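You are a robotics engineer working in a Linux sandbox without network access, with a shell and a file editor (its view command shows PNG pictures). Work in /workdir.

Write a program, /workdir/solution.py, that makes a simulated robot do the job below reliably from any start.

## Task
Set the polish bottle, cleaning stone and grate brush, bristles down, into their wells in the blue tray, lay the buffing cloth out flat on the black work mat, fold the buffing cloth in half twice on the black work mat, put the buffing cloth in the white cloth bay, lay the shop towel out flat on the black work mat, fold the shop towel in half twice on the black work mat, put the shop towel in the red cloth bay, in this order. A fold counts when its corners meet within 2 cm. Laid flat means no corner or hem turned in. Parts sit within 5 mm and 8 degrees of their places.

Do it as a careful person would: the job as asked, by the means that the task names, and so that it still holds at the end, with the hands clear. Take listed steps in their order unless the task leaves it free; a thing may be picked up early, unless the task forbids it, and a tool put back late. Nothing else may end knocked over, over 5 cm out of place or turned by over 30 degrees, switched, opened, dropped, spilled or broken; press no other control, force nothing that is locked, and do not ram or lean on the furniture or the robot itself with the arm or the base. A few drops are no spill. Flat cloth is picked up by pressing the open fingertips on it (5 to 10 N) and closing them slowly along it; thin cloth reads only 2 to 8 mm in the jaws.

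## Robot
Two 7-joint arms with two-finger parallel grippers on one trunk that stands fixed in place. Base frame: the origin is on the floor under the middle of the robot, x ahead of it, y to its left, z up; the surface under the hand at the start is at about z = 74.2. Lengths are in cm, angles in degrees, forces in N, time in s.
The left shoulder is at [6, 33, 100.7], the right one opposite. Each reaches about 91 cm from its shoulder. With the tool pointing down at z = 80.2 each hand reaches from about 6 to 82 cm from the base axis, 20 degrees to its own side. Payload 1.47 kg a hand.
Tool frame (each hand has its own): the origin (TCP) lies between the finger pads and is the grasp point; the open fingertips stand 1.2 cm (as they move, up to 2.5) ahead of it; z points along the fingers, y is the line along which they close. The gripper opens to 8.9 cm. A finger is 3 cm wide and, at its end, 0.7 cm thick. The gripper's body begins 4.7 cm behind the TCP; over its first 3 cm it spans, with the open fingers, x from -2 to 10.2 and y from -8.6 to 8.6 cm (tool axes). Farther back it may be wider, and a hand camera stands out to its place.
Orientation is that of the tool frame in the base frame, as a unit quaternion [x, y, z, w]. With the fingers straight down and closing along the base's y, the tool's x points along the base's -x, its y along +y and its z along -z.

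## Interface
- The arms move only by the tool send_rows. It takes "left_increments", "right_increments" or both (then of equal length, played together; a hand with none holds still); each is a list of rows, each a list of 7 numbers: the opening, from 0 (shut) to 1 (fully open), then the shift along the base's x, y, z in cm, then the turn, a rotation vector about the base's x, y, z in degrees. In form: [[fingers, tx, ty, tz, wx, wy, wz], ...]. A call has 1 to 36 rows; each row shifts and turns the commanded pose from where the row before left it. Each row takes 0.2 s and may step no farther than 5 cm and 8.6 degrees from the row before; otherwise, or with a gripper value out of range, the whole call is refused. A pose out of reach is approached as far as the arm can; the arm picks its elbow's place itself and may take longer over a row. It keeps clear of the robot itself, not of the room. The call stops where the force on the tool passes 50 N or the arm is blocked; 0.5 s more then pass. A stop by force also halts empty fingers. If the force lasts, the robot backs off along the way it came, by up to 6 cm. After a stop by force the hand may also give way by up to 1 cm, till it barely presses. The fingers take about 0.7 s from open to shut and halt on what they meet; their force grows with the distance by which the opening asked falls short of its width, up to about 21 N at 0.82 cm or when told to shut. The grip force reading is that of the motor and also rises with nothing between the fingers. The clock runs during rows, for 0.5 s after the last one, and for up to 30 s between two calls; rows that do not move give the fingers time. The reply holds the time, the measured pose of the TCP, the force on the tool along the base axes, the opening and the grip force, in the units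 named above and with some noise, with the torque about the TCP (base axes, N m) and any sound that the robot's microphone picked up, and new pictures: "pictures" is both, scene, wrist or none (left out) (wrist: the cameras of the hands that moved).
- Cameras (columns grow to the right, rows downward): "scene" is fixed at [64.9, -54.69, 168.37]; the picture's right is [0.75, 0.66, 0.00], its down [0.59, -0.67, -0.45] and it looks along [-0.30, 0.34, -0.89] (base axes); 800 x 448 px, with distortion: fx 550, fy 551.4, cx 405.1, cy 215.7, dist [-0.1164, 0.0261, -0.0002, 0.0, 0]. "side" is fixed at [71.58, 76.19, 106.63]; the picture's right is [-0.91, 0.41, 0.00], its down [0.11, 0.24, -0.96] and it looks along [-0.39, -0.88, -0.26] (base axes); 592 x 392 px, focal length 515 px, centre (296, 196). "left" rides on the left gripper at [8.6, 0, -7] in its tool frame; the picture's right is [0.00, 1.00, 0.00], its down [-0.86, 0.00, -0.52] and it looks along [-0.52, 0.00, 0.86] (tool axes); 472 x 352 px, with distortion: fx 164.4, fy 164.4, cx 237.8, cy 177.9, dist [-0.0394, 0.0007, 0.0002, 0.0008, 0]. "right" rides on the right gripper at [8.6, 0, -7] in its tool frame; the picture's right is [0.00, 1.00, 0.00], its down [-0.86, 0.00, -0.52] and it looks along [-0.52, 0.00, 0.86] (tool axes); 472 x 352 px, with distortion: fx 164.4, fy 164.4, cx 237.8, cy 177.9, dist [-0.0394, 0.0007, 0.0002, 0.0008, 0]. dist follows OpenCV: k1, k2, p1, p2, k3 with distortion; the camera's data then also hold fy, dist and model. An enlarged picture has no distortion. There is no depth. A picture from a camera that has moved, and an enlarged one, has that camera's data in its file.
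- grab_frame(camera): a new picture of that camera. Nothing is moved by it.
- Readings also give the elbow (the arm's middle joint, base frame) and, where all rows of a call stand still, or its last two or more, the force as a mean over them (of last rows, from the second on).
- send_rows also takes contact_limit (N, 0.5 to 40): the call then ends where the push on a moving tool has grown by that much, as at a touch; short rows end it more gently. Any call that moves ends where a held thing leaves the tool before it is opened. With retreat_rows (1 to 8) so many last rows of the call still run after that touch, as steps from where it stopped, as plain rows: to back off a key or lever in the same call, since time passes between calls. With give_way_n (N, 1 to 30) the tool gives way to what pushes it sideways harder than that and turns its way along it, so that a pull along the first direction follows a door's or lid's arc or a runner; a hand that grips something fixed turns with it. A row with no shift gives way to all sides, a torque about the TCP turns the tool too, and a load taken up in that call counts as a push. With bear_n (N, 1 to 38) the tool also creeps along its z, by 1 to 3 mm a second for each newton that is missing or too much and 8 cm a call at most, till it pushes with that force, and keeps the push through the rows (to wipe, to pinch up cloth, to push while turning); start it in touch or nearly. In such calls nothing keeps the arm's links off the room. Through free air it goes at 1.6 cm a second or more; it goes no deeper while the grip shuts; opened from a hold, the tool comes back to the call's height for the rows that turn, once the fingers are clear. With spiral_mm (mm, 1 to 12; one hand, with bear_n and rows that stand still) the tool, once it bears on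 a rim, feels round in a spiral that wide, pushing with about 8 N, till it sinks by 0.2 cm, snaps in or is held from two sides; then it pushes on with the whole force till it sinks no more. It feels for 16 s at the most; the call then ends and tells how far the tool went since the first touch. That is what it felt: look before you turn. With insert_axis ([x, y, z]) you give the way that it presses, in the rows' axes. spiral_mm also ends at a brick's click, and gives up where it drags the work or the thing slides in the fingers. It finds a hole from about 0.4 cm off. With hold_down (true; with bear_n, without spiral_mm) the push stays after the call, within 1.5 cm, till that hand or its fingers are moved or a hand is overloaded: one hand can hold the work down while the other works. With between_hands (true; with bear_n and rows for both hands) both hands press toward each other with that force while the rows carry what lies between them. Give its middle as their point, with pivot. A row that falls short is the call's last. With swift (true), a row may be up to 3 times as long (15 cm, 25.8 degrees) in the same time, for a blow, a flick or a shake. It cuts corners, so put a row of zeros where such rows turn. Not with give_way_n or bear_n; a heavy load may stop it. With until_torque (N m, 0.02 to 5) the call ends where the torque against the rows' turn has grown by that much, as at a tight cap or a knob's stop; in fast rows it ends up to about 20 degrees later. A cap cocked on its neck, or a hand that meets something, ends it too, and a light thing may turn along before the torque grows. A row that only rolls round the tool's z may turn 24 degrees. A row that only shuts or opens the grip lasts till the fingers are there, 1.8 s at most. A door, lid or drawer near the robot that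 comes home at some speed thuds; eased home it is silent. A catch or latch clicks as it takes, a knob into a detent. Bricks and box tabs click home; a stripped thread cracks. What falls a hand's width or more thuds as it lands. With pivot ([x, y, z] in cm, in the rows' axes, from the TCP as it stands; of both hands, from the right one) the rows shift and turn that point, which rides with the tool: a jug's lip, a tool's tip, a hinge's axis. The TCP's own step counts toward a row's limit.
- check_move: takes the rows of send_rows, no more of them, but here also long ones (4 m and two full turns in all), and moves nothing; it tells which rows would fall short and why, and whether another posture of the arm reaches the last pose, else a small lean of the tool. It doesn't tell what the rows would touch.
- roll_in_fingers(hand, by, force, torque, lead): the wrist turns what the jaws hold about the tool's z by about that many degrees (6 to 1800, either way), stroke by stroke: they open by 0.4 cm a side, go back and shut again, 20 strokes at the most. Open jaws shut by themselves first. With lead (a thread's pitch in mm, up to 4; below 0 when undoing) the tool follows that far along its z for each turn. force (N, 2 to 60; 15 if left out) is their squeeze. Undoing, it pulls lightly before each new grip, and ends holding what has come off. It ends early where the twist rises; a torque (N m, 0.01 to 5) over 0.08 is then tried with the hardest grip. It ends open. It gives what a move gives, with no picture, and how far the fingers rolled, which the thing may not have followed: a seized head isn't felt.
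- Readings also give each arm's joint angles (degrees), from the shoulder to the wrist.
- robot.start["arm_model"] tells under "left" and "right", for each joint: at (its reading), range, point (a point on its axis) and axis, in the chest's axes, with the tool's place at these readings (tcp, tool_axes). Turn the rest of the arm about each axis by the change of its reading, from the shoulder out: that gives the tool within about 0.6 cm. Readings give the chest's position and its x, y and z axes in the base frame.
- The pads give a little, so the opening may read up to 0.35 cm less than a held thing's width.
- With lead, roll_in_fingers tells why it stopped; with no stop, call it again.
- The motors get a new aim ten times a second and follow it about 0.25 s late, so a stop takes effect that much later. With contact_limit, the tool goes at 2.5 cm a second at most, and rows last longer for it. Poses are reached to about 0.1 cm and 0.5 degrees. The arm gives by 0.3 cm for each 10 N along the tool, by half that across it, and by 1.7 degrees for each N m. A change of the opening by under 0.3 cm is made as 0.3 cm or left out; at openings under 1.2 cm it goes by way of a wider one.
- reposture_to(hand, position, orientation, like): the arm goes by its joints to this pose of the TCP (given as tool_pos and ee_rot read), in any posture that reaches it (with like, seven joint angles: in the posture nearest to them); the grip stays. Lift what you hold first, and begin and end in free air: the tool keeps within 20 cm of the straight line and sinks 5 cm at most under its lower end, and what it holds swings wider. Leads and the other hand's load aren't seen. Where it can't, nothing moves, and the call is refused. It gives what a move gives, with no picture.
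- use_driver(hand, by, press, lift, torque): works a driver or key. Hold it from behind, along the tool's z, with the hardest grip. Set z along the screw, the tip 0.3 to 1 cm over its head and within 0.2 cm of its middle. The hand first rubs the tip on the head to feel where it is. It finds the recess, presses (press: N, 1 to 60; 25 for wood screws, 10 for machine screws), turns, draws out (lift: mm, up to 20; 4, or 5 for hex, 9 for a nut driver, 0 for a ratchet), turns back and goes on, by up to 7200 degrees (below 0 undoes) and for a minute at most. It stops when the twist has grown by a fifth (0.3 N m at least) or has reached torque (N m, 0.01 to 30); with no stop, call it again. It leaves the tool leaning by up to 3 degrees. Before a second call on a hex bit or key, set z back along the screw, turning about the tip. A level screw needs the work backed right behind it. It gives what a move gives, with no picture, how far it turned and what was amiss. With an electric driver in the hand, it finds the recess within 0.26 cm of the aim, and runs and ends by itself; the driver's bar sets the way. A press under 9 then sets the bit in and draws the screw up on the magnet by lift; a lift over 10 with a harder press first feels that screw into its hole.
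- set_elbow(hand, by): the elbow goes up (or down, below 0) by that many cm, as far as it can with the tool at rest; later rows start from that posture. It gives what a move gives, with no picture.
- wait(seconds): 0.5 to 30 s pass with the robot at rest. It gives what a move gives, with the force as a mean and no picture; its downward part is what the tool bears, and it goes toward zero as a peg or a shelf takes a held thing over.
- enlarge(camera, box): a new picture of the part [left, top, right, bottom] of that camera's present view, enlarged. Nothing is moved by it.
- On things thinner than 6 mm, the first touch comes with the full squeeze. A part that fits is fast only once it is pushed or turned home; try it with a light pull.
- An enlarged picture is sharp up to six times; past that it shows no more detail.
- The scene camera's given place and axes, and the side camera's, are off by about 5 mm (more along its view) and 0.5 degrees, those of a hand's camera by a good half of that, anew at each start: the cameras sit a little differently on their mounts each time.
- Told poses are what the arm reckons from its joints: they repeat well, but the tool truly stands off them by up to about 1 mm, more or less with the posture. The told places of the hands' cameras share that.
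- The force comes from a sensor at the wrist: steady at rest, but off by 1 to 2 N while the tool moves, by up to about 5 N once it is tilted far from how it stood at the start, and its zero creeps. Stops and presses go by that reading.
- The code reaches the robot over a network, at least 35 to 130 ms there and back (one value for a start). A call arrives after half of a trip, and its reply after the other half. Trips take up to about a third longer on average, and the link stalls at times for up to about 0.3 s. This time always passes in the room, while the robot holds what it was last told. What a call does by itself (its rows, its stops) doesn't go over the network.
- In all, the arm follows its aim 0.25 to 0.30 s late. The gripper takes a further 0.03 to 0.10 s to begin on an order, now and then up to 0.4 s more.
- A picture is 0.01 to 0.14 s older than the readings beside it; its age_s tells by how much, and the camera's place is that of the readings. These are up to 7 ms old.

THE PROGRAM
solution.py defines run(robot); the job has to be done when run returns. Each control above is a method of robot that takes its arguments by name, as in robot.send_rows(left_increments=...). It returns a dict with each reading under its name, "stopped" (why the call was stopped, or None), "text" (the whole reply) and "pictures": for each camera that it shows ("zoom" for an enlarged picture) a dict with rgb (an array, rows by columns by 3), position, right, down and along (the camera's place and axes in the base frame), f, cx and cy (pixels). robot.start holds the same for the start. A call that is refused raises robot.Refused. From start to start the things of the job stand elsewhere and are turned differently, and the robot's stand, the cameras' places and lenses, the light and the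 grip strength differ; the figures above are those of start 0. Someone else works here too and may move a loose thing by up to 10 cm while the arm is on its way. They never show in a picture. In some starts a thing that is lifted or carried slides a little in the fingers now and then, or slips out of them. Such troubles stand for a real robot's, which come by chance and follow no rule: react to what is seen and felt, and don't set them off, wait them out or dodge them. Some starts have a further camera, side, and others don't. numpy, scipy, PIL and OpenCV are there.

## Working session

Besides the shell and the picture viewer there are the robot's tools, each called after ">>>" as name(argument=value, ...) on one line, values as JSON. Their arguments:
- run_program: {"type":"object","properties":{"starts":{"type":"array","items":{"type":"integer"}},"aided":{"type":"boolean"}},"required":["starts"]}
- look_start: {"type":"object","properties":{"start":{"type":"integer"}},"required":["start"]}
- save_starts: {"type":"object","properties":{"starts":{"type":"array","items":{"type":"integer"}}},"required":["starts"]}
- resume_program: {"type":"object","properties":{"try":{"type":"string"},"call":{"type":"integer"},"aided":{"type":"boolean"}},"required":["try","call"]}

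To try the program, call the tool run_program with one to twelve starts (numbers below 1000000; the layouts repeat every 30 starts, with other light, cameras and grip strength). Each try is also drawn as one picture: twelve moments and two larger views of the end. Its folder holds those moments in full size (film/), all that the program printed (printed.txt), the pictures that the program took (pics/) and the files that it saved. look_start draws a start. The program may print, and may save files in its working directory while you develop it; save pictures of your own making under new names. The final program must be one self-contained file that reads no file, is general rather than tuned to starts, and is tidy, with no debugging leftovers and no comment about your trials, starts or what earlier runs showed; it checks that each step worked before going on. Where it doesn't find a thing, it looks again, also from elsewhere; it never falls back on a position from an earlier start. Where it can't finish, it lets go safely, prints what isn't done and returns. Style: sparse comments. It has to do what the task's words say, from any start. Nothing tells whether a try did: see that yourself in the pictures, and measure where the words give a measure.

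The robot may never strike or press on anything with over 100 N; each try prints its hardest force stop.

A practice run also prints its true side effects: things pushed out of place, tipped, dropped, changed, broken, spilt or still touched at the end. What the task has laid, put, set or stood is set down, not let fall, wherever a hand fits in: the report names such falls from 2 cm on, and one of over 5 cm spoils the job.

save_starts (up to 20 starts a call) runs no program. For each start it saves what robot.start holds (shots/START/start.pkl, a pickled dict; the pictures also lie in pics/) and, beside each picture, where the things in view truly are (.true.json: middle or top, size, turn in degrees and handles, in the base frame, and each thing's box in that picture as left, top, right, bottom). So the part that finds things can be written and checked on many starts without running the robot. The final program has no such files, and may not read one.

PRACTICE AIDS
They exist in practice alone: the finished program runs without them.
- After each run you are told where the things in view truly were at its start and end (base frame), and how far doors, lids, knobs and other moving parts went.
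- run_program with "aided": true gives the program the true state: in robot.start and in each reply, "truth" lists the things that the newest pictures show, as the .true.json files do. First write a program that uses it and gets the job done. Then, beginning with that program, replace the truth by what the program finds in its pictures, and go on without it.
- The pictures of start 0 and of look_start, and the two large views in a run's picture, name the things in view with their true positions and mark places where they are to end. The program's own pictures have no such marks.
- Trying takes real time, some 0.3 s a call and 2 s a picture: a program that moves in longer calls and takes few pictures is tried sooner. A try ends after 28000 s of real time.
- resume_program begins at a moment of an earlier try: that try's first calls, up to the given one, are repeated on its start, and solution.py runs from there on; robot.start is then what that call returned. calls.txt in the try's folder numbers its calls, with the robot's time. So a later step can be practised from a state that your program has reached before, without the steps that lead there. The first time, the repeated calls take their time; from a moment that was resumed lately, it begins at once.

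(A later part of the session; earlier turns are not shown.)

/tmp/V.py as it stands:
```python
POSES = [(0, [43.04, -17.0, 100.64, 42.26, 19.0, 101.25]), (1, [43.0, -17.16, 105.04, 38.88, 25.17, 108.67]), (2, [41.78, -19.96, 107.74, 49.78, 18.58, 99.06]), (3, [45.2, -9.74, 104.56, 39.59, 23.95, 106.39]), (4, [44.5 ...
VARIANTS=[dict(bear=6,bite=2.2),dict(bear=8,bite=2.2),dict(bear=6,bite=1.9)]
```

```bash
cd /workdir; cat src/p0_head.py src/p3_body.py src/p9_run.py; cat dev/mv.sh; cat dev/r8.py
```

```text
"""Packs the grill care kit: three parts into their wells, two cloths folded twice into their bays."""
from collections import Counter

import cv2
import numpy as np
from scipy.spatial.transform import Rotation

HANDS = ('left', 'right')
TABLE, MAT, STRIP, WELL_FLOOR, TRAY_TOP = 74.0, 74.2, 76.35, 74.4, 77.0
UP = np.array([0., 0., 1.])


class Trouble(Exception):
    """A step could not be done."""


def vec(*v):
    return np.hstack(v).astype(float)


def norm(v):
    return float(np.linalg.norm(v))


def unit(v):
    return np.asarray(v, float) / max(norm(v), 1e-9)


def bearing(v):
    return float(np.degrees(np.arctan2(v[1], v[0])))


def toward(angle):
    return vec(np.cos(np.radians(angle)), np.sin(np.radians(angle)))


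def turn(*rotvec):
    return Rotation.from_rotvec(vec(*rotvec), degrees=True).as_matrix()


def wrap(angle, period=360):
    return (angle + period / 2) % period - period / 2


# ---------------------------------------------------------------- the arms

SHOULDER = {'left': vec(6, 33), 'right': vec(6, -33)}
SIDE = {'left': 1, 'right': -1}
FULL_WIDTH, WRIST = 8.9, 26.7
FINGERS_DOWN = np.diag([-1., 1., -1.])


def tool_axes(yaw, lean=(0, 0)):
    """Yaw 0 has the camera toward the robot; lean is the level vector, in degrees, along which the fingers point."""
    return turn(lean[1], -lean[0], 0) @ turn(0, 0, yaw) @ FINGERS_DOWN


def finger_reach(width):
    """How far the fingertips stand ahead of the TCP."""
    return np.sqrt(5.4 ** 2 - (max(width - 1.9, 0) / 2) ** 2) - 2.88


def spare_reach(hand, place):
    """How much farther the upright tool could go from its shoulder."""
    return np.sqrt(72.3 ** 2 - max(place[2] - 77, 0) ** 2) - norm(place[:2] - SHOULDER[hand])


def reaching_lean(hand, place):
    return unit(place[:2] - SHOULDER[hand]) * np.clip((1 - spare_reach(hand, place)) / .38, 0, 35)


def wrist_yaw(hand, place, yaw, period=360, near=None):
    """The yaw, among those that differ by the period, that the wrist reaches best."""
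    middle = bearing(place[:2] - SHOULDER[hand]) + SIDE[hand] * 172
    options = [yaw + k * period for k in range(-12, 13)]
    allowed = [a for a in options if abs(a - middle) < 168] or [min(options, key=lambda a: abs(a - middle))]
    return min(allowed, key=lambda a: abs(a - (middle if near is None else near)))


class Body:
    def __init__(self, robot):
        self.robot, self.now = robot, robot.start
        self.width = {h: self.opening(h) if self.opening(h) > 5 else 0 for h in HANDS}
        self.mounts = {h: Mount() for h in HANDS}

    def place(self, hand):
        return vec(self.now[hand + '_tool_pos'])

    def axes(self, hand):
        return Rotation.from_quat(self.now[hand + '_ee_rot']).as_matrix()

    def opening(self, hand):
        return self.now[hand + '_opening']

    def force(self, hand):
        return vec(self.now[hand + '_ft_force'])

    def lean(self, hand):
        z = self.axes(hand)[:, 2]
        return unit(z[:2]) * np.degrees(np.arctan2(norm(z[:2]), -z[2]))

    def yaw(self, hand):
        lean = self.lean(hand)
        yaw = bearing(-turn(-lean[1], lean[0], 0) @ self.axes(hand)[:, 0])
        wound = bearing(self.place(hand)[:2] - SHOULDER[hand]) + SIDE[hand] * (171 + self.now[hand + '_joint angles'][6])
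        return wound + wrap(yaw - wound)

    def call(self, control, **arguments):
        try:
            self.now = getattr(self.robot, control)(**arguments)
        except self.robot.Refused as refusal:
            raise Trouble(f'{control} was refused: {refusal}')
        return self.now

    def call_camera(self, control, hand, **arguments):
        return next(iter(getattr(self.robot, control)(camera=hand, **arguments)['pictures'].values()))

    def look(self, hand):
        return View(self.call_camera('grab_frame', hand), self.mounts[hand], self.opening(hand))

    def plan(self, paths, step, spin):
        """Rows for each hand's stations, which may give: to, by, z, yaw, lean, width and the least number of rows."""
        at = {h: dict(to=self.place(h), yaw=self.yaw(h), lean=self.lean(h), width=self.width[h]) for h in paths}
        rows = {h: [] for h in paths}
        for index in range(max(map(len, paths.values()))):
            goal, count = {}, 1
            for h, path in paths.items():
                station = path[index] if index < len(path) else {}
                g = goal[h] = {key: station.get(key, value) for key, value in at[h].items()}
                g['to'], g['lean'] = vec(g['to']) + station.get('by', 0), vec(g['lean'])
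                g['to'][2] = station.get('z', g['to'][2])
                swing = abs(g['yaw'] - at[h]['yaw']) + norm(g['lean'] - at[h]['lean'])
                count = max(count, station.get('rows', 1), int(np.ceil(max(norm(g['to'] - at[h]['to']) / step, swing / spin) - .02)))
            for h, g in goal.items():
                poses = [{key: value + (g[key] - value) * k / count for key, value in at[h].items()} for k in range(count + 1)]
                for a, b in zip(poses, poses[1:]):
                    twist = Rotation.from_matrix(tool_axes(b['yaw'], b['lean']) @ tool_axes(a['yaw'], a['lean']).T)
                    rows[h].append(vec(np.clip(b['width'] / FULL_WIDTH, 0, 1), b['to'] - a['to'], twist.as_rotvec(degrees=True)).tolist())
            at = goal
        return rows, at

    def move(self, paths, step=4.5, spin=8.2, may_empty=False, **options):
        """Moves the hands together; tells whether a touch ended it, and raises Trouble for any other early end."""
        rows, goal = self.plan(paths, step, spin)
        for first in range(0, max(map(len, rows.values())), 36):
            self.call('send_rows', **{h + '_increments': r[first:first + 36] for h, r in rows.items()}, **options)
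            self.width.update({h: r[first:first + 36][-1][0] * FULL_WIDTH for h, r in rows.items()})
            stop = self.now['stopped']
            if stop and 'as much as was asked' in stop:
                return True
            if stop and may_empty and 'left the tool' in stop:
                return False
            if stop:
                raise Trouble(stop)
        free = slice(2) if 'bear_n' in options else slice(3)
        if any(norm((self.place(h) - g['to'])[free]) > 1.2 for h, g in goal.items()):
            raise Trouble('a hand fell short of its place')
        return False

    def go(self, hand, *stations, **options):
        return self.move({hand: stations}, **options)

    def raise_elbow(self, hand, play=35):
        """Brings the arm back into the upright plane through its hand: clear of the walls and of its joints' ends."""
        share = 1
        for _ in range(6):
            joints = vec(self.now[hand + '_joint angles'])
            if abs(joints[2]) < play and abs(joints[4]) < min(play, 15):
                return
            upright = vec(bearing(self.place(hand)[:2] - SHOULDER[hand]), joints[1] * np.cos(np.radians(joints[2])), 0, joints[3], 0, joints[5:])
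            try:
                self.call('reposture_to', hand=hand, position=self.place(hand).tolist(), orientation=self.now[hand + '_ee_rot'],
                          like=(joints + share * (upright - joints)).tolist())
                if share == 1:
                    return
                share = 1
            except Trouble:
                share /= 2

    def fly(self, goals, height=92):
        """Takes empty hands, over everything on the table, to their goals: a place and a yaw each."""
        paths = {}
        for h, (place, yaw) in goals.items():
            here, there = self.place(h), vec(place[:2], max(place[2], height))
            rise = vec(here[:2], max(here[2], height))
            paths[h] = [dict(to=rise, lean=reaching_lean(h, rise)), dict(to=there, yaw=yaw, lean=reaching_lean(h, there))]
            if place[2] < height:
                paths[h].append(dict(to=place, lean=reaching_lean(h, place)))
        if all(self.place(h)[2] > height - .5 for h in goals):
            paths = {h: path[1:] for h, path in paths.items()}
        self.move(paths)
        for h in goals:
            self.raise_elbow(h)




# ---------------------------------------------------------------- the job

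def run(robot):
    folder, to_do = Folder(robot), list(PARTS + CLOTHS)
    try:
        views = folder.survey()
        for part in PARTS:
            folder.stow(part, views)
            to_do.remove(part)
        folder.park('right')
        folder.calibrate_left()
        for cloth in CLOTHS:
            if not folder.pack(cloth):
                print(f'Not done: the {cloth.name} is at its bay, but does not lie in it as a neat packet.')
            to_do.remove(cloth)
    except Trouble as trouble:
        print(f'Stopped: {trouble}. Not done: {", ".join(thing.name for thing in to_do)}.')
    folder.back_off()
# usage: mv.sh "starts" 'python settings' -> dev build whose variants go by the order of the starts
cd /workdir; python3 - $1 > /tmp/V.py <<'G'
import sys, pickle
out = []
for i, n in enumerate(sys.argv[1:]):
    s = pickle.load(open(f'/workdir/shots/{n}/start.pkl', 'rb')); out.append((i, list(s['right_tool_pos']) + list(s['left_tool_pos'])))
print('POSES =', out)
G
echo "$2" >> /tmp/V.py; sh dev/mk.sh ${3:-dev/r8.py} /tmp/V.py
trace(Folder, 'unroll', 'crimp', 'true_up', 'square_up', 'withdraw', 'iron', 'scoop', 'settle', 'lift_packet')
STAGE = ['']
J = lambda a: str(np.round(a, 1).tolist()).replace(' ', '')
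def line4(cloth):
    c = true(cloth); D = np.linalg.norm(c[:, None] - c, axis=-1); H = np.linalg.norm((c[:, None] - c)[..., :2], axis=-1)
    return f'c0 {J(c[0])} rel {J(c[1:] - c[0])} max {D.max():.1f} xy {H.max():.1f}'
def SEEN(b, what, *a):
    c = true(b.cloth)[:, :2]
    if what == 'corners':
        ends, bottom, ways, gap, shift = a
        log('RESULT   corners', f'gap {gap:.1f} shift {J(shift)} err c0 {J(ways @ (bottom - c[0]))}', *[f'c{k + 1} {J(e - ways @ (c[k + 1] - bottom))}' for k, e in enumerate(ends)])
    else: log('RESULT  ', what, *[x if isinstance(x, str) else J(x) for x in a])
def HOOK(b, what, *a):
    if what == 'close': log('CLOSE2', b.cloth.tint, STAGE[0], a[0], CALLS[0], a[1].round(2).tolist(), a[2].round(3).tolist()); return
    if what in ('scooped', 'over', 'unbrushed'):
        tr(b); log('RESULT', b.cloth.tint, what, '#%d' % CALLS[0], line4(b.cloth))
        if what == 'over' and PEEK: peek(b, b.place('right') - 7 * UP, 11, 'scene')
        return
    if what in ('loose', 'drawn', 'closed') and PEEK:
        tr(b); log('RESULT', b.cloth.tint, what, '#%d' % CALLS[0], line4(b.cloth), b.force('right'))
    if what in ('loose', 'drawn'): return
    if what == 'right': zoom(b, 'right', (170, 130, 302, 230))
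    log('RESULT   hook', what, 'op', b.opening('right'), b.opening('left'), 'gf', b.now['right_gripper_force'])
def STEP(b, what, s):
    cloth = b.cloth; STAGE[0] = what
    if s is None: tr(b)
    c = true(cloth); D = np.linalg.norm(c[:, None] - c, axis=-1)
    if what in ('fold2', 'bay', 'square'): line = line4(cloth)
    elif what == 'fold1': line = f'{J(c[2] - c[1])} {J(c[3] - c[0])} max {max(D[1, 2], D[0, 3]):.1f}'
    else: line = f"open {TRUTH[cloth.name]['lies_open']} top {TRUTH[cloth.name]['top_z']} {J(c)}"
    log('RESULT', cloth.tint, what, '#%d' % CALLS[0], line)
    if s: log('RESULT   seen', f'area {s.area:.0f} sides {s.sides.round(1)} gaps {s.gaps.round(1)} corners {J(s.corners)}'); state(b)
PEEK = False
def run(robot):
    b = Folder(Spy(robot)); BENCH[0] = b; MOST[0] = 12
    v = min(POSES, key=lambda p: norm(vec(p[1]) - vec(robot.start['right_tool_pos'], robot.start['left_tool_pos'])))[0]; TUNE.update(VARIANTS[v % len(VARIANTS)]); log('RESULT variant', VARIANTS[v % len(VARIANTS)]); CLOTHS[1].bite = TUNE['bite']
    try:
        views = b.survey()
        for part in PARTS: b.stow(part, views)
        b.park('right'); b.calibrate_left(); state(b)
        for cloth in CLOTHS: log('RESULT packed', b.pack(cloth))
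        b.back_off()
    except Exception: print(traceback.format_exc()[-100:]); log(traceback.format_exc())
```

```bash
cd /workdir; sed -n 255,322p src/p6_cloth.py; cat src/p2_things.py src/p5_sheets.py
```

```text
        spots = {h: sheet.corners[k] - 2 * sheet.ways_out(k).sum(0) for h, k in (('right', NEAR_RIGHT), ('left', NEAR_LEFT))}
        self.fly({h: (vec(spots[h], 80), yaws[h]) for h in HANDS}, 80)
        self.press_drag({h: ([(spots[h], .15)], yaws[h]) for h in HANDS}, {h: -length * out + .4 * SIDE[h] * leftward(out) for h in HANDS})

    def crimp(self, sheet):
        """Leaves a slight ridge by the near right corner, so that this layer will later rise in the pinch with the one above."""
        grip = self.corner_grip(sheet, 0, 0, 0)
        over, wide, narrow = (grip.pose(width, 0, BITE, height, 1) for width, height in ((2.8, .8), (2.8, .1), (1.2, .1)))
        self.fly({'right': (wide['to'] + 5 * UP, grip.yaw)}, 86)
        if self.cloth.bite < BITE:
            self.pinch({'right': Grip(grip.edge, grip.out, grip.yaw, 1, 1.7)})
        else:
            self.go('right', over, dict(wide, rows=3))
            self.go('right', dict(rows=3), dict(by=(narrow['to'] - wide['to']) * (1, 1, 0), width=1.2, rows=5), bear_n=6, may_empty=True)
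        self.go('right', dict(by=vec(grip.out * .4, 1.5), width=1.8, rows=2), dict(z=84, lean=(0, 0)), may_empty=True)

    def smooth_off(self, ahead, strokes):
        """Lets a turned-over edge go, strokes it open with the trailing fingers by these lengths, and presses it down to these heights."""
        paths = {}
        for h, (length, height) in strokes.items():
            low = MAT + finger_reach(2.4) + height
            paths[h] = [dict(by=vec(ahead * .8, 0), width=2.4, rows=2),
                        dict(by=vec(ahead * (length - 2.2), 0), z=low + 1, lean=self.lean(h) - ahead * (self.lean(h) @ ahead), rows=3),
                        dict(by=vec(ahead * 1.2, 0), z=low + .4, rows=3), dict(by=vec(ahead * .2, 0), z=low, rows=3), dict(rows=2),
                        dict(by=vec(ahead * .3, 1), rows=2), dict(z=82)]
        self.move(paths, may_empty=True)

    def first_fold(self, sheet):
        """Far corners onto near corners."""
        self.flat = sheet
        self.crimp(sheet)
        lopsided = self.take_far_hem(sheet, 1.5)
        half = self.tighten(1.5)
        out = sheet.outs[3]
        goal = sheet.corners[[NEAR_LEFT, NEAR_RIGHT]].mean(0) - out * .3 - leftward(out) * lopsided
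        self.last_seen = goal - out * CLOTH / 4
        self.carry_hem(half, [(vec(goal - out * s, z), bearing(-out) + 1.4, lean) for s, z, lean in FLIP], step=2)
        self.smooth_off(out, {h: (3.5, .15) for h in HANDS})

    def true_up(self, sheet):
        """Draws the upper layer back, with two fingertips near the crease, if it stands well out over the lower one."""
        corners = {'right': NEAR_RIGHT, 'left': NEAR_LEFT}
        misses = {h: sheet.corners[k] - self.lower_corner(sheet, k) for h, k in corners.items()}
        if max(map(norm, misses.values())) < 1.9:
            return False
        spots = {h: sheet.corners[k] - vec(9.5, 3.5) @ sheet.ways_out(k) for h, k in corners.items()}
        self.fly({h: (vec(spot, 84), 90 + 180 * SIDE[h]) for h, spot in spots.items()}, 86)
        self.press_drag({h: ([(spot, 1), (spot, .3)], 90 + 180 * SIDE[h]) for h, spot in spots.items()},
                        {h: -.8 * miss + (0, .2) for h, miss in misses.items()}, 2)
        return True

    def second_fold(self, sheet, bite):
        """Right end onto left end. The hands lean apart, to have room so close together."""
        start, goal = (self.lower_corner(sheet, k) for k in (NEAR_RIGHT, NEAR_LEFT))
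        out, far = sheet.outs[0], leftward(sheet.outs[0])
        bites, leans = {'left': BITE, 'right': bite}, {'left': -14, 'right': 12}
        force = 6 if self.cloth.bite == BITE else TUNE['bear']
        self.pinch(self.aim(sheet, lambda s: {'right': Grip(s.edge(start + far * INSET, out), out, bearing(far), 2, bite)}), force)
        HOOK(self, 'right')
        inset = (self.place('right')[:2] - start) @ far
        if not (.17 if self.cloth.bite < BITE else .25) < self.opening('right') < 1.2:
            raise Trouble('the two layers are not both in the fingers')
        self.go('right', dict(by=vec(-far * .65, 0), z=77.3, lean=far * 15, rows=3))
        place = sheet.corners[FAR_RIGHT] - far * 1.8
        self.pinch(self.aim(sheet, lambda s: {'left': Grip(s.edge(place, out), out, bearing(far) + 180, 2, BITE)}, 4), force)
        HOOK(self, 'left')
        self.check_pinch(HANDS)
        apart = (self.place('left') - self.place('right'))[:2] @ far + .5
class Part:
    """A part's own frame lies in its middle, x along its length, z up when it stands as it should."""

    def __init__(self, name, size, well, model, tint, grip_height):
        self.name, self.size, self.well, self.model = name, vec(size), vec(well), model
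        self.tint, self.grip_height = tint, grip_height

    def resting(self, xy, angle, lie, floor=MAT):
        axes = turn(0, 0, angle) @ turn(LIES[lie])
        return Pose(vec(xy, floor + np.abs(axes[2]) @ self.size / 2), axes)


LIES = {'upright': (0, 0, 0), 'side': (90, 0, 0), 'end': (0, 90, 0), 'back': (180, 0, 0)}
BOTTLE = Part('polish bottle', (3.8, 3.8, 11.9), (-12.78, 9.58), Model([
    layers((circle(1.15), 4.25), (circle(1.15), 5.95)),
    layers((circle(1.75), -5.95), (circle(1.9), -5.7), (circle(1.9), 2.7), (circle(1.7), 3.5), (circle(1.1), 4.2))]), 'blue', 7.6)
STONE = Part('cleaning stone', (7.1, 3.1, 4.2), (-4.08, 9.58), Model(faces=box_faces(7.05, 3.05, 4.2)), 'grey', 4.2)
BRUSH = Part('grate brush', (14.1, 2.9, 3.8), (9.42, 9.58), Model([
    layers((rectangle(14.1, 2.2), -.3), (rectangle(14.1, 2.9), .1), (rectangle(14.1, 2.9), 1.5), (rectangle(14.1, 2.2), 1.9))]), 'tan', 4.2)
PARTS = (BOTTLE, STONE, BRUSH)
WELL_RIMS = [circle(1.97, BOTTLE.well, 24), rectangle(7.27, 3.3, STONE.well), rectangle(14.3, 3.1, BRUSH.well)]
WELLS = Model(rings=[layers((rim, 0)) for rim in WELL_RIMS])
TRAY_RIM = rectangle(36.4, 25.2)
TRAY_HULL = layers((TRAY_RIM, TABLE - STRIP), (TRAY_RIM, 0), (rectangle(36.4, 18.8, (0, -3.2)), TRAY_TOP - STRIP))
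MAT_RIM = rectangle(36, 33.6)
WORK_MAT = Model(rings=[layers((MAT_RIM, 0))], spacing=1)
WHITE_BAY, RED_BAY, BAY_SIZE = vec(-9, -3.2), vec(9, -3.2), vec(17.6, 18)


def figures(part):
    """For each way a part can lie: its height above the floor, edges and colours as seen from above, and the turns to try."""
    half, whole = np.arange(0, 180, 7.5), np.arange(0, 360, 7.5)
    if part is BOTTLE:
        stripes = [(rectangle(1.3, 1.6, (5.1, 0)), 'blue'), (rectangle(.6, 1.6, (3.6, 0)), 'white'),
                   (rectangle(.5, 2.4, (2.3, 0)), 'blue'), (rectangle(6, 2.4, (-2, 0)), 'white')]
        return {'upright': (11.9, [circle(1.15, sides=6)], [(circle(.8), 'blue')], [0]), 'end': (3.3, [], stripes, whole)}
    if part is STONE:
        return {lie: (z, [rectangle(a, b)], [(rectangle(a - 1.4, b - 1.4), 'grey')], half)
                for lie, (a, b, z) in {'upright': (7.1, 3.1, 4.2), 'side': (7.1, 4.2, 3.1), 'end': (4.2, 3.1, 7.1)}.items()}
    block = rectangle(14.1, 2.2, (0, -.8))
    return {'upright': (3.6, [rectangle(14.1, 2.9)], [(rectangle(13, 2), 'tan')], half),
            'side': (2.6, [block], [(rectangle(13, 1.4, (0, -.8)), 'tan')], whole),
            'back': (2, [rectangle(14.1, 2.9)], [(rectangle(13, 2.9), 'tan')], half),
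            'end': (14.1, [rectangle(2.2, 2.9, (.8, 0))], [(rectangle(1.6, 2.2, (.8, 0)), 'tan')], whole)}




# ---------------------------------------------------------------- cloths as seen

CLOTH = 27.8
NEAR_RIGHT, FAR_RIGHT, FAR_LEFT, NEAR_LEFT = range(4)
BITE = 3.4


class Cloth:
    """How each fabric handles.

    bite: the breadth of edge that buckles up cleanly when two layers are pinched
    drift: how far it wanders to the left as it is laid out
    packed: the least opening of the jaws on both loops of a packet's crease
    fan: how far the packet's top has to be stroked toward the hems once it is there
    """

    def __init__(self, name, tint, bay, bite, drift, packed, fan):
        self.name, self.tint, self.bay, self.bite, self.drift, self.packed, self.fan = name, tint, bay, bite, drift, packed, fan


CLOTHS = (Cloth('buffing cloth', 'yellow', WHITE_BAY, BITE, 1, .215, -1.3), Cloth('shop towel', 'green', RED_BAY, 2.2, .1, .255, 1.3))


def leftward(v):
    return vec(-v[1], v[0])


class Sheet:
    """A cloth's outline from above. Side k runs counter-clockwise from corner k to the next."""

    def __init__(self, rim, views, is_whole):
        self.rim, self.views, self.is_whole = rim, views, is_whole
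        self.area = cv2.contourArea(np.float32(rim))
        box = cv2.boxPoints(cv2.minAreaRect(np.float32(rim)))
        self.centre = vec(box.mean(0))
        tips = sorted(box, key=lambda p: (bearing(p - self.centre) + 180) % 360)
        for k in list(range(4)) * 3:
            tips[k] = rim[(rim @ leftward(tips[k - 1] - tips[(k + 1) % 4])).argmax()]
        self.tips = np.roll(tips, -np.argmin(np.sum(tips, 1)), 0)
        self.outs = np.array([-leftward(unit(self.tips[(k + 1) % 4] - self.tips[k])) for k in range(4)])
        self.corners = np.array([self.full_corner(k) for k in range(4)])
        self.sides = np.linalg.norm(np.roll(self.corners, -1, 0) - self.corners, axis=1)
        self.gaps = np.array([np.linalg.norm(rim - corner, axis=1).min() for corner in self.corners])

    def full_corner(self, k):
        """Where the corner would be if none of it were turned in."""
        near, outs = self.rim[np.linalg.norm(self.rim - self.tips[k], axis=1) < 5], self.outs[[k - 1, k]]
        return np.linalg.lstsq(outs, (near @ outs.T).max(0), rcond=.05)[0]

    def edge(self, place, out):
        """The outermost point of the cloth in front of a finger at this place."""
        ahead = self.rim[np.abs((self.rim - place) @ leftward(out)) < 1.2]
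        return place + out * ((ahead - place) @ out).max() if len(ahead) else place

    def ways_out(self, k):
        """The outward directions at corner k: across the near or far hem, and across the right or left one."""
        return self.outs[[(3, 0), (1, 0), (1, 2), (3, 2)][k], ]

    def measures(self, depth, width, play):
        """Whether it is a rectangle so deep, away from the robot, and so wide."""
        return np.abs(self.sides - (depth, width, depth, width)).max() < play and self.gaps.max() < play + .3

    def turned_in(self, slack):
        """The far corners that fall short by more than this slack or are blunt, with how far each should come out."""
        found = {}
        for k, side in ((FAR_RIGHT, 0), (FAR_LEFT, 2)):
            missing = np.clip(vec(CLOTH + .4 - self.sides[side], CLOTH - self.sides[1]), 0, (4, self.gaps[k] * 1.5))
            if missing[0] > slack or self.gaps[k] > .85:
                found[k] = (missing + .7 * max(self.gaps[k] - .5, 0)) @ self.ways_out(k)
        return found

    def is_flat(self):
        return self.measures(CLOTH + .5, CLOTH + .5, 1.25) and self.gaps.max() < 1.05 and self.area > 712


def find_sheet(cloth, views, grid, z):
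    shown, weights = np.zeros(grid.shape), np.zeros(grid.shape)
    for view in views:
        rgb, seen = view.plan(grid, z)
        weight = seen / (((grid.xy - view.place[:2]) ** 2).sum(-1) + (view.place[2] - z) ** 2) ** 3
        shown, weights = shown + weight * colour(cloth.tint, rgb), weights + weight
    mask = cv2.morphologyEx(np.uint8(shown > .6 * weights), cv2.MORPH_CLOSE, np.ones((5, 5)))
    contours = cv2.findContours(mask, cv2.RETR_EXTERNAL, cv2.CHAIN_APPROX_NONE)[0]
    rim = max(contours, key=cv2.contourArea, default=None)
    if rim is None or cv2.contourArea(rim) * grid.cell ** 2 < 20:
        return None
    columns, rows = rim[:, 0].T
    is_whole = cv2.erode(np.uint8(weights > 0), np.ones((5, 5)))[rows, columns].all()
    return Sheet(grid.xy[rows, columns], views, is_whole)


def raised_corners(cloth, view, corner, ways):
    """Where the bright lines of up to two upturned edges, which run along ways[0], end; the clearer one comes first."""
    steps = Grid((-7, -6), (3.5, 3.5), .04)
    rgb = view.sample(view.project(np.dstack([corner + steps.xy @ ways, np.full(steps.shape, MAT + 1.3)]))[0])
    glow = cv2.GaussianBlur(np.log(rgb[..., 1]), (0, 0), sigmaX=.7, sigmaY=2)
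    ridge = (glow - np.maximum(np.roll(glow, 4, 1), np.roll(glow, -4, 1))) * (np.roll(colour(cloth.tint, rgb), 5, 1) > .2)
    merit = np.clip(ridge, 0, .09) - .027
    ends = []
    for _ in range(2):
        total = merit.copy()
        for row in range(1, len(total)):
            last = total[row - 1]
            total[row] += np.maximum(last, np.maximum(np.roll(last, 1), np.roll(last, -1)) - .012)
        row, column = np.unravel_index(total.argmax(), total.shape)
        if total.max() < 1:
            break
        ends.append(corner + steps.xy[row, column] @ ways)
        for row in range(row, -1, -1):
            column += total[row, max(column - 1, 0):column + 2].argmax() - (column > 0)
            merit[row, max(column - 5, 0):column + 6] = -.027
    return ends


def widest_gap(points):
    return np.linalg.norm(points[:, None] - points, axis=-1).max()


def room_within(points, pose, size):
    """How far these points keep inside a rectangle."""
    return (size / 2 - np.abs((points - pose.place[:2]) @ pose.axes[:2, :2])).min()
```

```bash
cd /workdir; grep -n "def crease_grip" -A75 dev/p6_104.py; cat dev/mk.sh; cat dev/mock.py | head -80
```

```text
cd /workdir; cat src/p[0-8]*.py dev/dbg.py "$@" > solution.py; python3 -m py_compile solution.py; rm -rf __pycache__
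"""Runs the cloth steps against a kinematic stand-in, to catch coding errors."""
import os, sys, pickle, copy
os.makedirs('/tmp/mock', exist_ok=True); os.chdir('/tmp/mock')
exec(open('/workdir/solution.py').read())
D = '/workdir/runs/097_start13'
def pic(n): return pickle.load(open(f'{D}/v{n:03d}.pkl', 'rb'))
class Mock:
    class Refused(Exception): pass
    def __init__(s):
        p = pic(129); s.start = s.r = dict(p['pose'], truth=p['truth']); s.n = 129; s.rows = 0
    def send_rows(s, **k):
        r = s.r = dict(s.r, stopped=None, text='')
        for h in HANDS:
            rows = k.get(h + '_increments', []); assert len(rows) <= 36
            for row in rows:
                assert 0 <= row[0] <= 1 and norm(row[1:4]) <= 5 and norm(row[4:]) <= 8.6, row
                old = Body.yaw(B, h) if False else None
                r[h + '_tool_pos'] = (vec(r[h + '_tool_pos']) + row[1:4]).tolist()
                r[h + '_ee_rot'] = (Rotation.from_rotvec(row[4:], degrees=True) * Rotation.from_quat(r[h + '_ee_rot'])).as_quat().tolist()
                j = list(r[h + '_joint angles']); j[6] += SIDE[h] * row[6]; j[2] = j[4] = 0; r[h + '_joint angles'] = j
                r[h + '_opening'] = max(row[0] * FULL_WIDTH, .3); r[h + '_gripper_force'] = 20
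        return r
    def reposture_to(s, **k): return s.r
    def grab_frame(s, camera): p = pic(130 if camera == 'right' else 129); return dict(pictures={camera: p}, truth=p['truth'])
    def enlarge(s, camera, box): return s.grab_frame(camera)
b = Folder(Spy(Mock())); BENCH[0] = b
S = eval([l for l in open(D + '/log.txt') if l.startswith('STATE')][0].split(' ', 2)[2]); b.seated = list(PARTS)
b.tray, b.mat = (Pose(S[k][0], turn(0, 0, S[k][1])) for k in ('tray', 'mat'))
for h, (o, w) in S['mounts'].items(): b.mounts[h].offset, b.mounts[h].white = vec(o), np.float32(w)
b.cloth = CLOTHS[0]; b.last_seen = b.work_spot(); sheet = b.inspect(); b.shows = lambda a: a.shape[1] * 0; _aim = b.aim; b.aim = lambda s, g, play=0: _aim(s, g, 99)
b.refit_tray = lambda *a: None; raised_corners = lambda c, v, corner, ways: [corner - ways.sum(0) * 1.5, corner - ways[0]]
for cloth in CLOTHS:
    b.cloth = cloth; b.see = lambda *a: sheet
    b.first_fold(sheet); _print(b.true_up(sheet)); b.second_fold(sheet, cloth.bite); b.put_away(sheet)
    ways = b.tray.axes[:2, 1::-1].T * np.sign(cloth.bay[0]); _print(b.square_up(b.in_tray(cloth.bay)[:2] + 7 * ways.sum(0), ways, b.room_in_bay, 1.7))
    b.room_in_bay = lambda p: 3; _print(b.settle(sheet))
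    b.iron(sheet); b.draw_back(sheet, 2); b.spread(sheet); b.fetch(sheet); b.withdraw(); b.back_off()
_print('calls', CALLS)
```

```bash
cd /workdir; grep -n "def " dev/p6_104.py | tail -25; sed -n '/def lift_packet/,/def square_up/p' dev/p6_104.py; sed -n 243,258p src/p6_cloth.py; ls -la dev/*.py | wc -l
```

```text
168:    def press(self, strokes, shift=None, layers=1, lean=(0, 0), **options):
179:    def press_drag(self, strokes, *how):
183:    def slip_off(self, hands):
186:    def shortfall(self, sheet):
189:    def fetch(self, sheet):
206:    def spread(self, sheet):
218:    def iron(self, sheet):
228:    def crimp(self, sheet):
240:    def smooth_off(self, ahead, strokes):
251:    def first_fold(self, sheet):
265:    def true_up(self, sheet):
277:    def second_fold(self, sheet, bite):
317:    def shows(self, spots):
325:    def scoop(self, grip):
338:    def lift_packet(self, sheet):
357:    def put_away(self, sheet):
373:    def square_up(self, bottom, ways, room, enough):
396:    def room_on_mat(self, points):
399:    def room_in_bay(self, points):
402:    def settle(self, sheet):
413:    def lay_down(self):
426:    def withdraw(self):
428:        def rise(hand):
439:    def lay_flat_or_fold(self, sheet, tries):
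458:    def pack(self, cloth):
    def lift_packet(self, sheet):
        """Takes the packet by its last crease while the left hand holds it still, and lifts it till it hangs free."""
        out = sheet.outs[0]
        place = sheet.corners[NEAR_LEFT] + leftward(out) * SCOOP_FROM_HEM + out * 13
        grip = self.aim(sheet, lambda s: {'right': Grip(s.edge(place, out), out, bearing(out) - 90 * self.cloth.face * np.sign(self.cloth.bay[0]))})['right']
        self.go('right', grip.under(-1, 4.5, 5), grip.under(-.8, 4.5, .6), dict(grip.under(-.6, 4.5), rows=3))
        pin, yaw = sheet.edge(place, -out) + out * 3.9, bearing(out) + 360
        self.fly({'left': (vec(pin - out * 5, 86), yaw)}, 88)
        self.press({'left': ([(pin, 1.2), (pin, .3)], yaw)}, None, 4, out * 12, hold_down=True)
        self.go('left', dict(rows=3), bear_n=12, hold_down=True, may_empty=True)
        self.scoop(grip)
        self.go('left', dict(by=.6 * UP, rows=2), dict(by=vec(-out, 3)), dict(by=vec(-out * 14, 12), lean=(0, 0)), may_empty=True)
        HOOK(self, 'scooped')
        self.park('left')
        here = self.place('right')[:2]
        self.go('right', *[dict(to=vec(here - out * back, z), lean=-out * lean) for back, z, lean in LIFT_OFF], step=2)
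        self.go('right', dict(yaw=min(self.yaw('right'), -130)))
        self.raise_elbow('right')

    def put_away(self, sheet):
        """Draws the packet in over the bay's outer wall, so that it lies down in one piece."""
        self.refit_tray()
        self.lift_packet(sheet)
        side, yaw = np.sign(self.cloth.bay[0]), bearing(self.tray.axes[:, 0]) - 270
        outward, hem = self.tray.axes[:2, :2].T * side
        bay = self.in_tray(self.cloth.bay)[:2] + self.cloth.face * hem * (6 - SCOOP_FROM_HEM)
        self.go('right', dict(to=vec(max(bay[0], 40), bay[1], 104), yaw=yaw), step=3)
        self.raise_elbow('right', 8)
        HOOK(self, 'over')
        self.last_seen = bay
        tilt = side * toward(np.clip(bearing(bay - SHOULDER['right']), -4, 4))
        self.go('right', *[dict(to=vec(bay + outward * s, z), lean=tilt * lean) for s, z, lean in SLIDE_IN], step=1.5)
        self.check_pinch(['right'])
        self.go('right', dict(by=vec(-outward * .4, .3), width=2.4, rows=2), dict(by=vec(-outward, 2), rows=3), dict(by=3 * UP), dict(z=92, lean=(0, 0)), may_empty=True)

    def square_up(self, bottom, ways, room, enough):
    def iron(self, sheet):
        """Presses out the arch that the pinch leaves along the far hem, and takes up the slack at the near corners."""
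        out = sheet.outs[1]
        for marks in ((.065, .66), (.34, .935)):
            edges = [sheet.edge(sheet.corners[FAR_RIGHT] + leftward(out) * mark * sheet.sides[1], out) for mark in marks]
            self.press_drag({h: ([(edge - out * inward, up) for inward, up in ((.7, 1.6), (1.2, .7), (1.5, .15))], yaw + bearing(out))
                             for h, yaw, edge in zip(('right', 'left'), (-90, 270), edges)})
        self.draw_back(sheet, 1.6)

    def draw_back(self, sheet, length):
        """Draws the near corners toward the robot and a little apart."""
        out, yaws = sheet.outs[1], {h: 90 + 180 * SIDE[h] + bearing(sheet.outs[1]) for h in HANDS}
        spots = {h: sheet.corners[k] - 2 * sheet.ways_out(k).sum(0) for h, k in (('right', NEAR_RIGHT), ('left', NEAR_LEFT))}
        self.fly({h: (vec(spots[h], 80), yaws[h]) for h in HANDS}, 80)
        self.press_drag({h: ([(spots[h], .15)], yaws[h]) for h in HANDS}, {h: -length * out + .4 * SIDE[h] * leftward(out) for h in HANDS})

129
```

```bash
cd /workdir; cat dev/tb.py; python3 dev/tb.py 116 green fold1,right,unbrushed,fold2; python3 dev/tb.py 115 green v,fold1,right,unbrushed,fold2
```

```text
"""tb.py RUN tint stages: corner offsets from c0 as (hem, open edge) outward, in mm"""
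import sys, re, glob, ast, numpy as np
run, tint, stages = sys.argv[1], sys.argv[2], sys.argv[3].split(',')
for d in sorted(sum((glob.glob(f'/workdir/runs/{r}_*') for r in run.split(',')), []), key=lambda d: (d[:17], int(d.split('start')[1]))):
    out, cur = [d.split('start')[1].rjust(2)], None
    for l in open(d + '/log.txt'):
        w = l.split()
        if l.startswith('RESULT variant') and 'v' in stages: out.append(','.join(str(v) for v in ast.literal_eval(l[15:]).values()))
        if l.startswith('pack ('): cur = 'yellow' if 'buffing' in l else 'green'
        if cur != tint: continue
        if l.startswith('PRINT') and 'P' in stages: out.append('!' + l.split(': ', 1)[-1][:28].strip() + '!')
        if not l.startswith('RESULT'): continue
        if w[1] == 'hook' and w[2] in stages: out.append(f'{w[2][0].upper()}{w[5 if w[2] == "left" else 4]}')
        if w[1] == 'weave' and 'weave' in stages: out.append('w' + re.sub(r'\s+', ' ', l[15:].strip()).replace('score ', '').replace('guess-c', 'g').replace('err ', ''))
        if w[1] == tint and w[2] in stages:
            if w[2] == 'fold1': out.append(f'1:{w[4]}{w[5]}'); continue
            rel = np.array(ast.literal_eval(w[7])); inbay = w[2] in ('bay', 'square', 'over', 'end'); s = 1 if tint == 'green' else -1
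            r = np.c_[s * rel[:, 1], s * rel[:, 0], rel[:, 2]] if inbay else np.c_[-rel[:, 0], rel[:, 1], rel[:, 2]]
            r = np.round(r * 10).astype(int)
            out.append(f'{w[2][:3]}({r[0,0]},{r[0,1]},{r[0,2]}|{r[1,0]},{r[1,1]},{r[1,2]}|{r[2,0]},{r[2,1]}){w[9]}')
    print(' '.join(out))
 0 1:[-0.3,0.0,1.2][0.4,0.3,1.2] R0.26 unb(-1,-3,5|-1,9,-1|0,-1)1.3 fol(-4,9,3|-2,14,-2|0,-1)1.6
 1 1:[0.5,-0.6,1.2][0.0,-0.1,1.2] R0.23 1:[0.3,0.5,1.1][0.1,-0.1,1.2] R0.23 unb(-4,0,5|-6,16,-2|4,-5)2.5 fol(-8,13,4|-6,18,-2|4,-5)2.7
 2 1:[0.1,-0.6,1.2][0.1,-0.2,1.1] R0.24 1:[-0.8,0.2,0.3][0.1,-0.3,1.1] R0.2 unb(-13,-11,6|-7,4,-1|7,-11)2.2 fol(-16,2,2|-8,8,-2|7,-11)2.7
 3 1:[0.0,-0.2,1.3][0.0,0.0,1.1] R0.2 1:[-1.9,-0.1,0.2][-1.7,-2.0,0.7] R0.92 unb(-28,-3,9|-10,13,0|17,-21)4.9 fol(-30,17,4|-18,32,-2|17,-20)6.3
 4
 7 1:[-0.2,-0.1,1.2][0.2,0.3,1.1] R0.22 unb(4,-2,5|3,7,0|3,-2)1.0 fol(1,10,0|3,11,-2|4,-1)1.2
 8 1:[-0.3,0.0,1.2][0.1,0.3,1.1] R0.21 1:[-2.5,0.9,-0.2][-0.9,-1.1,1.1] R0.83 unb(-24,14,4|-7,29,-2|10,-12)4.6 fol(-17,25,5|-7,32,-2|10,-9)4.6
 9 1:[-0.5,0.0,1.5][0.1,0.2,1.1] R0.23 unb(0,-2,7|6,5,0|-4,3)1.2 fol(-8,21,2|2,21,-2|-5,5)2.3
10 1:[0.0,-0.1,1.1][-0.2,-0.1,1.1] R0.2 1:[-3.2,0.1,0.2][-1.6,-1.8,0.5] R0.24 unb(-32,7,8|4,-2,0|16,-18)5.4 fol(-29,33,4|-6,32,-2|16,-18)6.8
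11 1:[0.0,-0.2,1.2][0.3,0.3,1.1] R0.18 1:[-0.5,-0.7,0.7][-0.9,-1.4,1.1] R0.3 unb(-17,10,2|-10,27,-2|18,-24)5.9 fol(-17,34,1|-19,49,-2|19,-23)8.2
14 1:[0.3,-0.6,1.1][-0.1,-0.2,1.2] R0.2 1:[-0.3,-0.2,0.5][-0.4,-0.9,1.2] R0.2 1:[-0.8,-0.4,0.8][-1.2,-1.6,0.8] R0.26 unb(-17,4,3|-13,22,-2|19,-27)5.9 fol(-14,47,0|-12,55,-2|19,-26)8.7
15 1:[0.2,-0.8,1.1][-0.3,-0.2,1.2] R0.19 1:[-1.1,0.8,0.1][-1.5,-1.8,0.7] R0.29 unb(-17,10,5|-7,28,-2|14,-18)5.2 fol(-16,18,4|-6,29,-2|15,-18)5.3
 0 A 1:[-0.2,0.3,1.3][0.5,0.3,1.1] R0.29 fol(1,-15,5|-4,5,0|3,-7)2.1
 1 B,((1.2, 4.5, 0), (1.3, 1.3, 0)) 1:[-0.1,-0.3,1.3][-0.3,0.3,1.1] R0.23 fol(4,2,7|6,13,-1|11,-4)1.8
 2 A 1:[0.1,0.0,1.4][0.3,0.1,1.2] R0.27 1:[-0.5,0.8,1.8][-0.4,-1.0,1.2] R0.32 fol(-13,9,11|-9,29,-2|7,-13)4.6
 3 A
 4 A
 5 A 1:[-1.0,0.1,0.8][-0.2,0.0,1.9] R0.27 fol(-12,10,8|-13,23,7|-2,2)2.7
 9 B,((1.2, 4.5, 0), (1.3, 1.3, 0)) 1:[0.1,-0.1,1.3][-0.2,-0.2,1.2] R0.29 fol(-3,1,6|-6,14,-2|9,-9)2.9
10 A
11 B,((1.2, 4.5, 0), (1.3, 1.3, 0)) 1:[0.0,-0.1,1.2][0.3,0.4,1.2] R0.22 fol(3,-10,7|-13,20,7|6,-7)3.4
14 B,((1.2, 4.5, 0), (1.3, 1.3, 0))
15 B,((1.2, 4.5, 0), (1.3, 1.3, 0))
25 B,((1.2, 4.5, 0), (1.3, 1.3, 0)) 1:[-0.3,-0.1,1.1][0.2,0.4,1.2] R0.3 fol(-11,1,6|-6,7,1|-3,3)1.3
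```

```bash
cd /workdir; cat dev/sc.py; python3 dev/sc.py 111 112 113 114 115 116 2>&1 | cut -c1-200 | tail -70; grep -n "def under" -A4 dev/p6_104.py
```

```text
import sys,re,glob,ast,pickle,numpy as np
from scipy.spatial.transform import Rotation as R
rows=[]
for d in sorted(sum((glob.glob(f'/workdir/runs/{r}_start*') for r in sys.argv[1:]),[])):
    L=open(d+'/log.txt').read().split('\n'); st=0
    for i,l in enumerate(L):
        if ' fold2 ' in l and l.startswith('RESULT'): f2=l.split()[-3]; tint=l.split()[1]
        if l.startswith('lift_packet'): sd=re.search(r'sides \[(.*?)\]',l).group(1).split()
        if l.startswith('scoop'): st=1; ops=[]; m=re.search(r'\[(.*?)\] F(\[.*?\])',L[i+1].split(' r ')[1]); z=m.group(1).split()[2]; F=m.group(2); yaw=l.split()[-1]; m=re.search(r'F(\[.*?\]) op ([\d.]+) gf ([\d.]+)',L[i+2]); first=m.groups(); beh=''
        if st and 'hook closed' in l: ops.append(l.split()[4])
        if st and ' scooped ' in l:
            p=pickle.load(open(d+'/v%03d.pkl'%int(l.split()[3][1:]),'rb'))['pose']; a=R.from_quat(p['right_ee_rot']).as_matrix(); lean=np.degrees(np.arccos(-a[2,2]))
        if st and 'behind' in l: beh=l.split()[2][:3]
        if st and ' over ' in l: over=l.split()[-3]
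        if st and ' bay ' in l and l.startswith('RESULT'):
            rows.append((tint,lean,f"{d.split('/')[-1]:12} {tint:6} lean {lean:.0f} yaw {yaw[:-2]:5} z {z} F {F:18} first {first[0]:18} {first[1]} {first[2]:4} C {ops} f2 {f2} behind {beh} over {over} bay {l.split()[-3]}")); st=0
for r in sorted(rows): print(r[2].replace("'",""))
Traceback (most recent call last):
  File "/workdir/dev/sc.py", line 9, in <module>
    if l.startswith('scoop'): st=1; ops=[]; m=re.search(r'\[(.*?)\] F(\[.*?\])',L[i+1].split(' r ')[1]); z=m.group(1).split()[2]; F=m.group(2); yaw=l.split()[-1]; m=re.search(r'F(\[.*?\]) op ([\d.]+) 
                                                                                                                                                                                                        
AttributeError: 'NoneType' object has no attribute 'groups'
36:    def under(self, inward, width, above=0):
37-        return self.pose(width, 35, inward, .45 + above, -1)
38-
39-    def sweep(self):
40-        stations = [self.station(width) for width in self.widths]
```

```bash
cd /workdir; for r in 113 114 115 116; do python3 dev/sc.py $r 2>/dev/null; done | sed 's/F \[[^]]*\] *first \[[^]]*\] *//' | sort -k2,2 -k4,4n | cut -c1-150
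```

```text
116_start3   green  lean 25 yaw -109  z 77.12 0.56 6.5  C [0.44] f2 6.3 behind 28. over 15.5 bay 7.2
116_start9   green  lean 25 yaw -102  z 77.23 0.39 27.7 C [0.39] f2 2.3 behind 0.0 over 3.7 bay 2.7
115_start2   green  lean 30 yaw -101  z 77.12 0.68 14.2 C [0.68] f2 4.6 behind  over 15.7 bay 13.9
115_start9   green  lean 31 yaw -98   z 77.24 0.6 18.1 C [0.6] f2 2.9 behind  over 3.2 bay 2.8
116_start2   green  lean 33 yaw -98   z 77.21 0.41 5.3  C [0.32] f2 2.7 behind 91. over 14.8 bay 11.4
115_start0   green  lean 35 yaw -93   z 77.3 0.35 20.6 C [0.35] f2 2.1 behind  over 3.0 bay 2.6
115_start1   green  lean 35 yaw -92   z 77.16 0.27 3.9  C [0.2] f2 1.8 behind  over 14.3 bay 9.8
115_start5   green  lean 35 yaw -92   z 77.19 0.57 5.8  C [0.34] f2 2.7 behind  over 3.5 bay 2.8
116_start0   green  lean 35 yaw -93   z 77.32 0.38 6.0  C [0.38] f2 1.6 behind 0.0 over 2.3 bay 1.9
116_start1   green  lean 35 yaw -93   z 77.08 0.7 23.3 C [0.55] f2 2.7 behind 0.0 over 4.9 bay 3.9
116_start7   green  lean 35 yaw -85   z 77.12 0.33 5.5  C [0.22, 0.22] f2 1.2 behind 88. over 13.3 bay 12.9
116_start8   green  lean 35 yaw -89   z 77.09 0.47 22.2 C [0.47] f2 4.6 behind 0.0 over 3.2 bay 4.3
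115_start3   yellow lean 25 yaw -102  z 77.28 0.4 5.3  C [0.32] f2 1.8 behind  over 3.6 bay 3.4
116_start2   yellow lean 27 yaw -100  z 77.3 0.44 7.1  C [0.32] f2 1.4 behind 0.0 over 2.9 bay 3.0
116_start3   yellow lean 29 yaw -103  z 77.38 0.4 7.7  C [0.32] f2 1.9 behind 0.0 over 4.2 bay 3.1
115_start2   yellow lean 30 yaw -98   z 77.22 0.36 28.3 C [0.36] f2 1.3 behind  over 2.6 bay 2.8
115_start9   yellow lean 31 yaw -98   z 77.3 0.39 7.6  C [0.31] f2 1.5 behind  over 4.6 bay 2.9
116_start9   yellow lean 31 yaw -99   z 77.28 0.39 9.4  C [0.31] f2 1.4 behind 0.0 over 3.3 bay 2.9
115_start0   yellow lean 35 yaw -94   z 77.33 0.32 4.9  C [0.26] f2 1.7 behind  over 3.2 bay 2.7
115_start1   yellow lean 35 yaw -95   z 77.03 0.27 9.3  C [0.23] f2 1.6 behind  over 3.2 bay 2.4
115_start5   yellow lean 35 yaw -95   z 77.25 0.34 8.3  C [0.27] f2 1.5 behind  over 2.6 bay 2.9
116_start0   yellow lean 35 yaw -82   z 77.03 0.35 8.7  C [0.26] f2 2.2 behind 0.0 over 5.2 bay 6.4
116_start1   yellow lean 35 yaw -95   z 77.25 0.35 5.2  C [0.23] f2 1.5 behind 97. over 10.0 bay 8.6
116_start7   yellow lean 35 yaw -79   z 77.04 0.48 6.0  C [0.41] f2 2.2 behind 0.0 over 3.2 bay 3.6
116_start8   yellow lean 35 yaw -96   z 77.22 0.23 3.3  C [0.23] f2 1.6 behind 0.0 over 5.0 bay 4.1
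115_start11  green  lean 25 yaw -104  z 77.28 0.48 27.8 C [0.48] f2 3.4 behind  over 6.4 bay 3.5
115_start25  green  lean 25 yaw -101  z 77.25 0.48 3.3  C [0.37] f2 1.3 behind  over 3.5 bay 2.6
116_start11  green  lean 25 yaw -108  z 77.21 0.48 27.9 C [0.48] f2 8.2 behind 0.0 over 13.2 bay 11.6
116_start10  green  lean 30 yaw -99   z 77.15 0.33 27.9 C [0.33] f2 6.8 behind 30. over 15.8 bay 12.1
116_start14  green  lean 33 yaw -96   z 77.29 0.2 27.8 C [0.2, 0.26] f2 8.7 behind 3.2 over 16.4 bay 13.4
116_start15  green  lean 33 yaw -93   z 77.18 0.48 18.2 C [0.48] f2 5.3 behind 40. over 17.5 bay 17.1
115_start25  yellow lean 27 yaw -104  z 77.38 0.37 20.6 C [0.37] f2 1.4 behind  over 3.2 bay 2.9
115_start11  yellow lean 29 yaw -107  z 77.42 0.37 7.0  C [0.37] f2 1.6 behind  over 5.3 bay 4.0
116_start11  yellow lean 29 yaw -103  z 77.27 0.33 28.3 C [0.33] f2 1.4 behind 0.0 over 3.1 bay 2.1
115_start10  yellow lean 31 yaw -93   z 77.37 0.29 11.8 C [0.29] f2 1.4 behind  over 2.7 bay 2.3
116_start15  yellow lean 32 yaw -89   z 77.25 0.32 3.9  C [0.24] f2 1.7 behind 0.0 over 2.5 bay 2.0
116_start10  yellow lean 33 yaw -93   z 77.27 0.33 7.5  C [0.24] f2 1.7 behind 0.0 over 4.7 bay 3.7
115_start14  yellow lean 35 yaw -91   z 77.26 0.26 8.4  C [0.23] f2 1.5 behind  over 2.9 bay 2.6
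115_start15  yellow lean 35 yaw -94   z 77.15 0.19 27.9 C [0.19] f2 1.8 behind  over 5.4 bay 5.4
116_start14  yellow lean 35 yaw -97   z 77.28 0.4 7.6  C [0.33] f2 1.8 behind 0.0 over 3.6 bay 2.9
```

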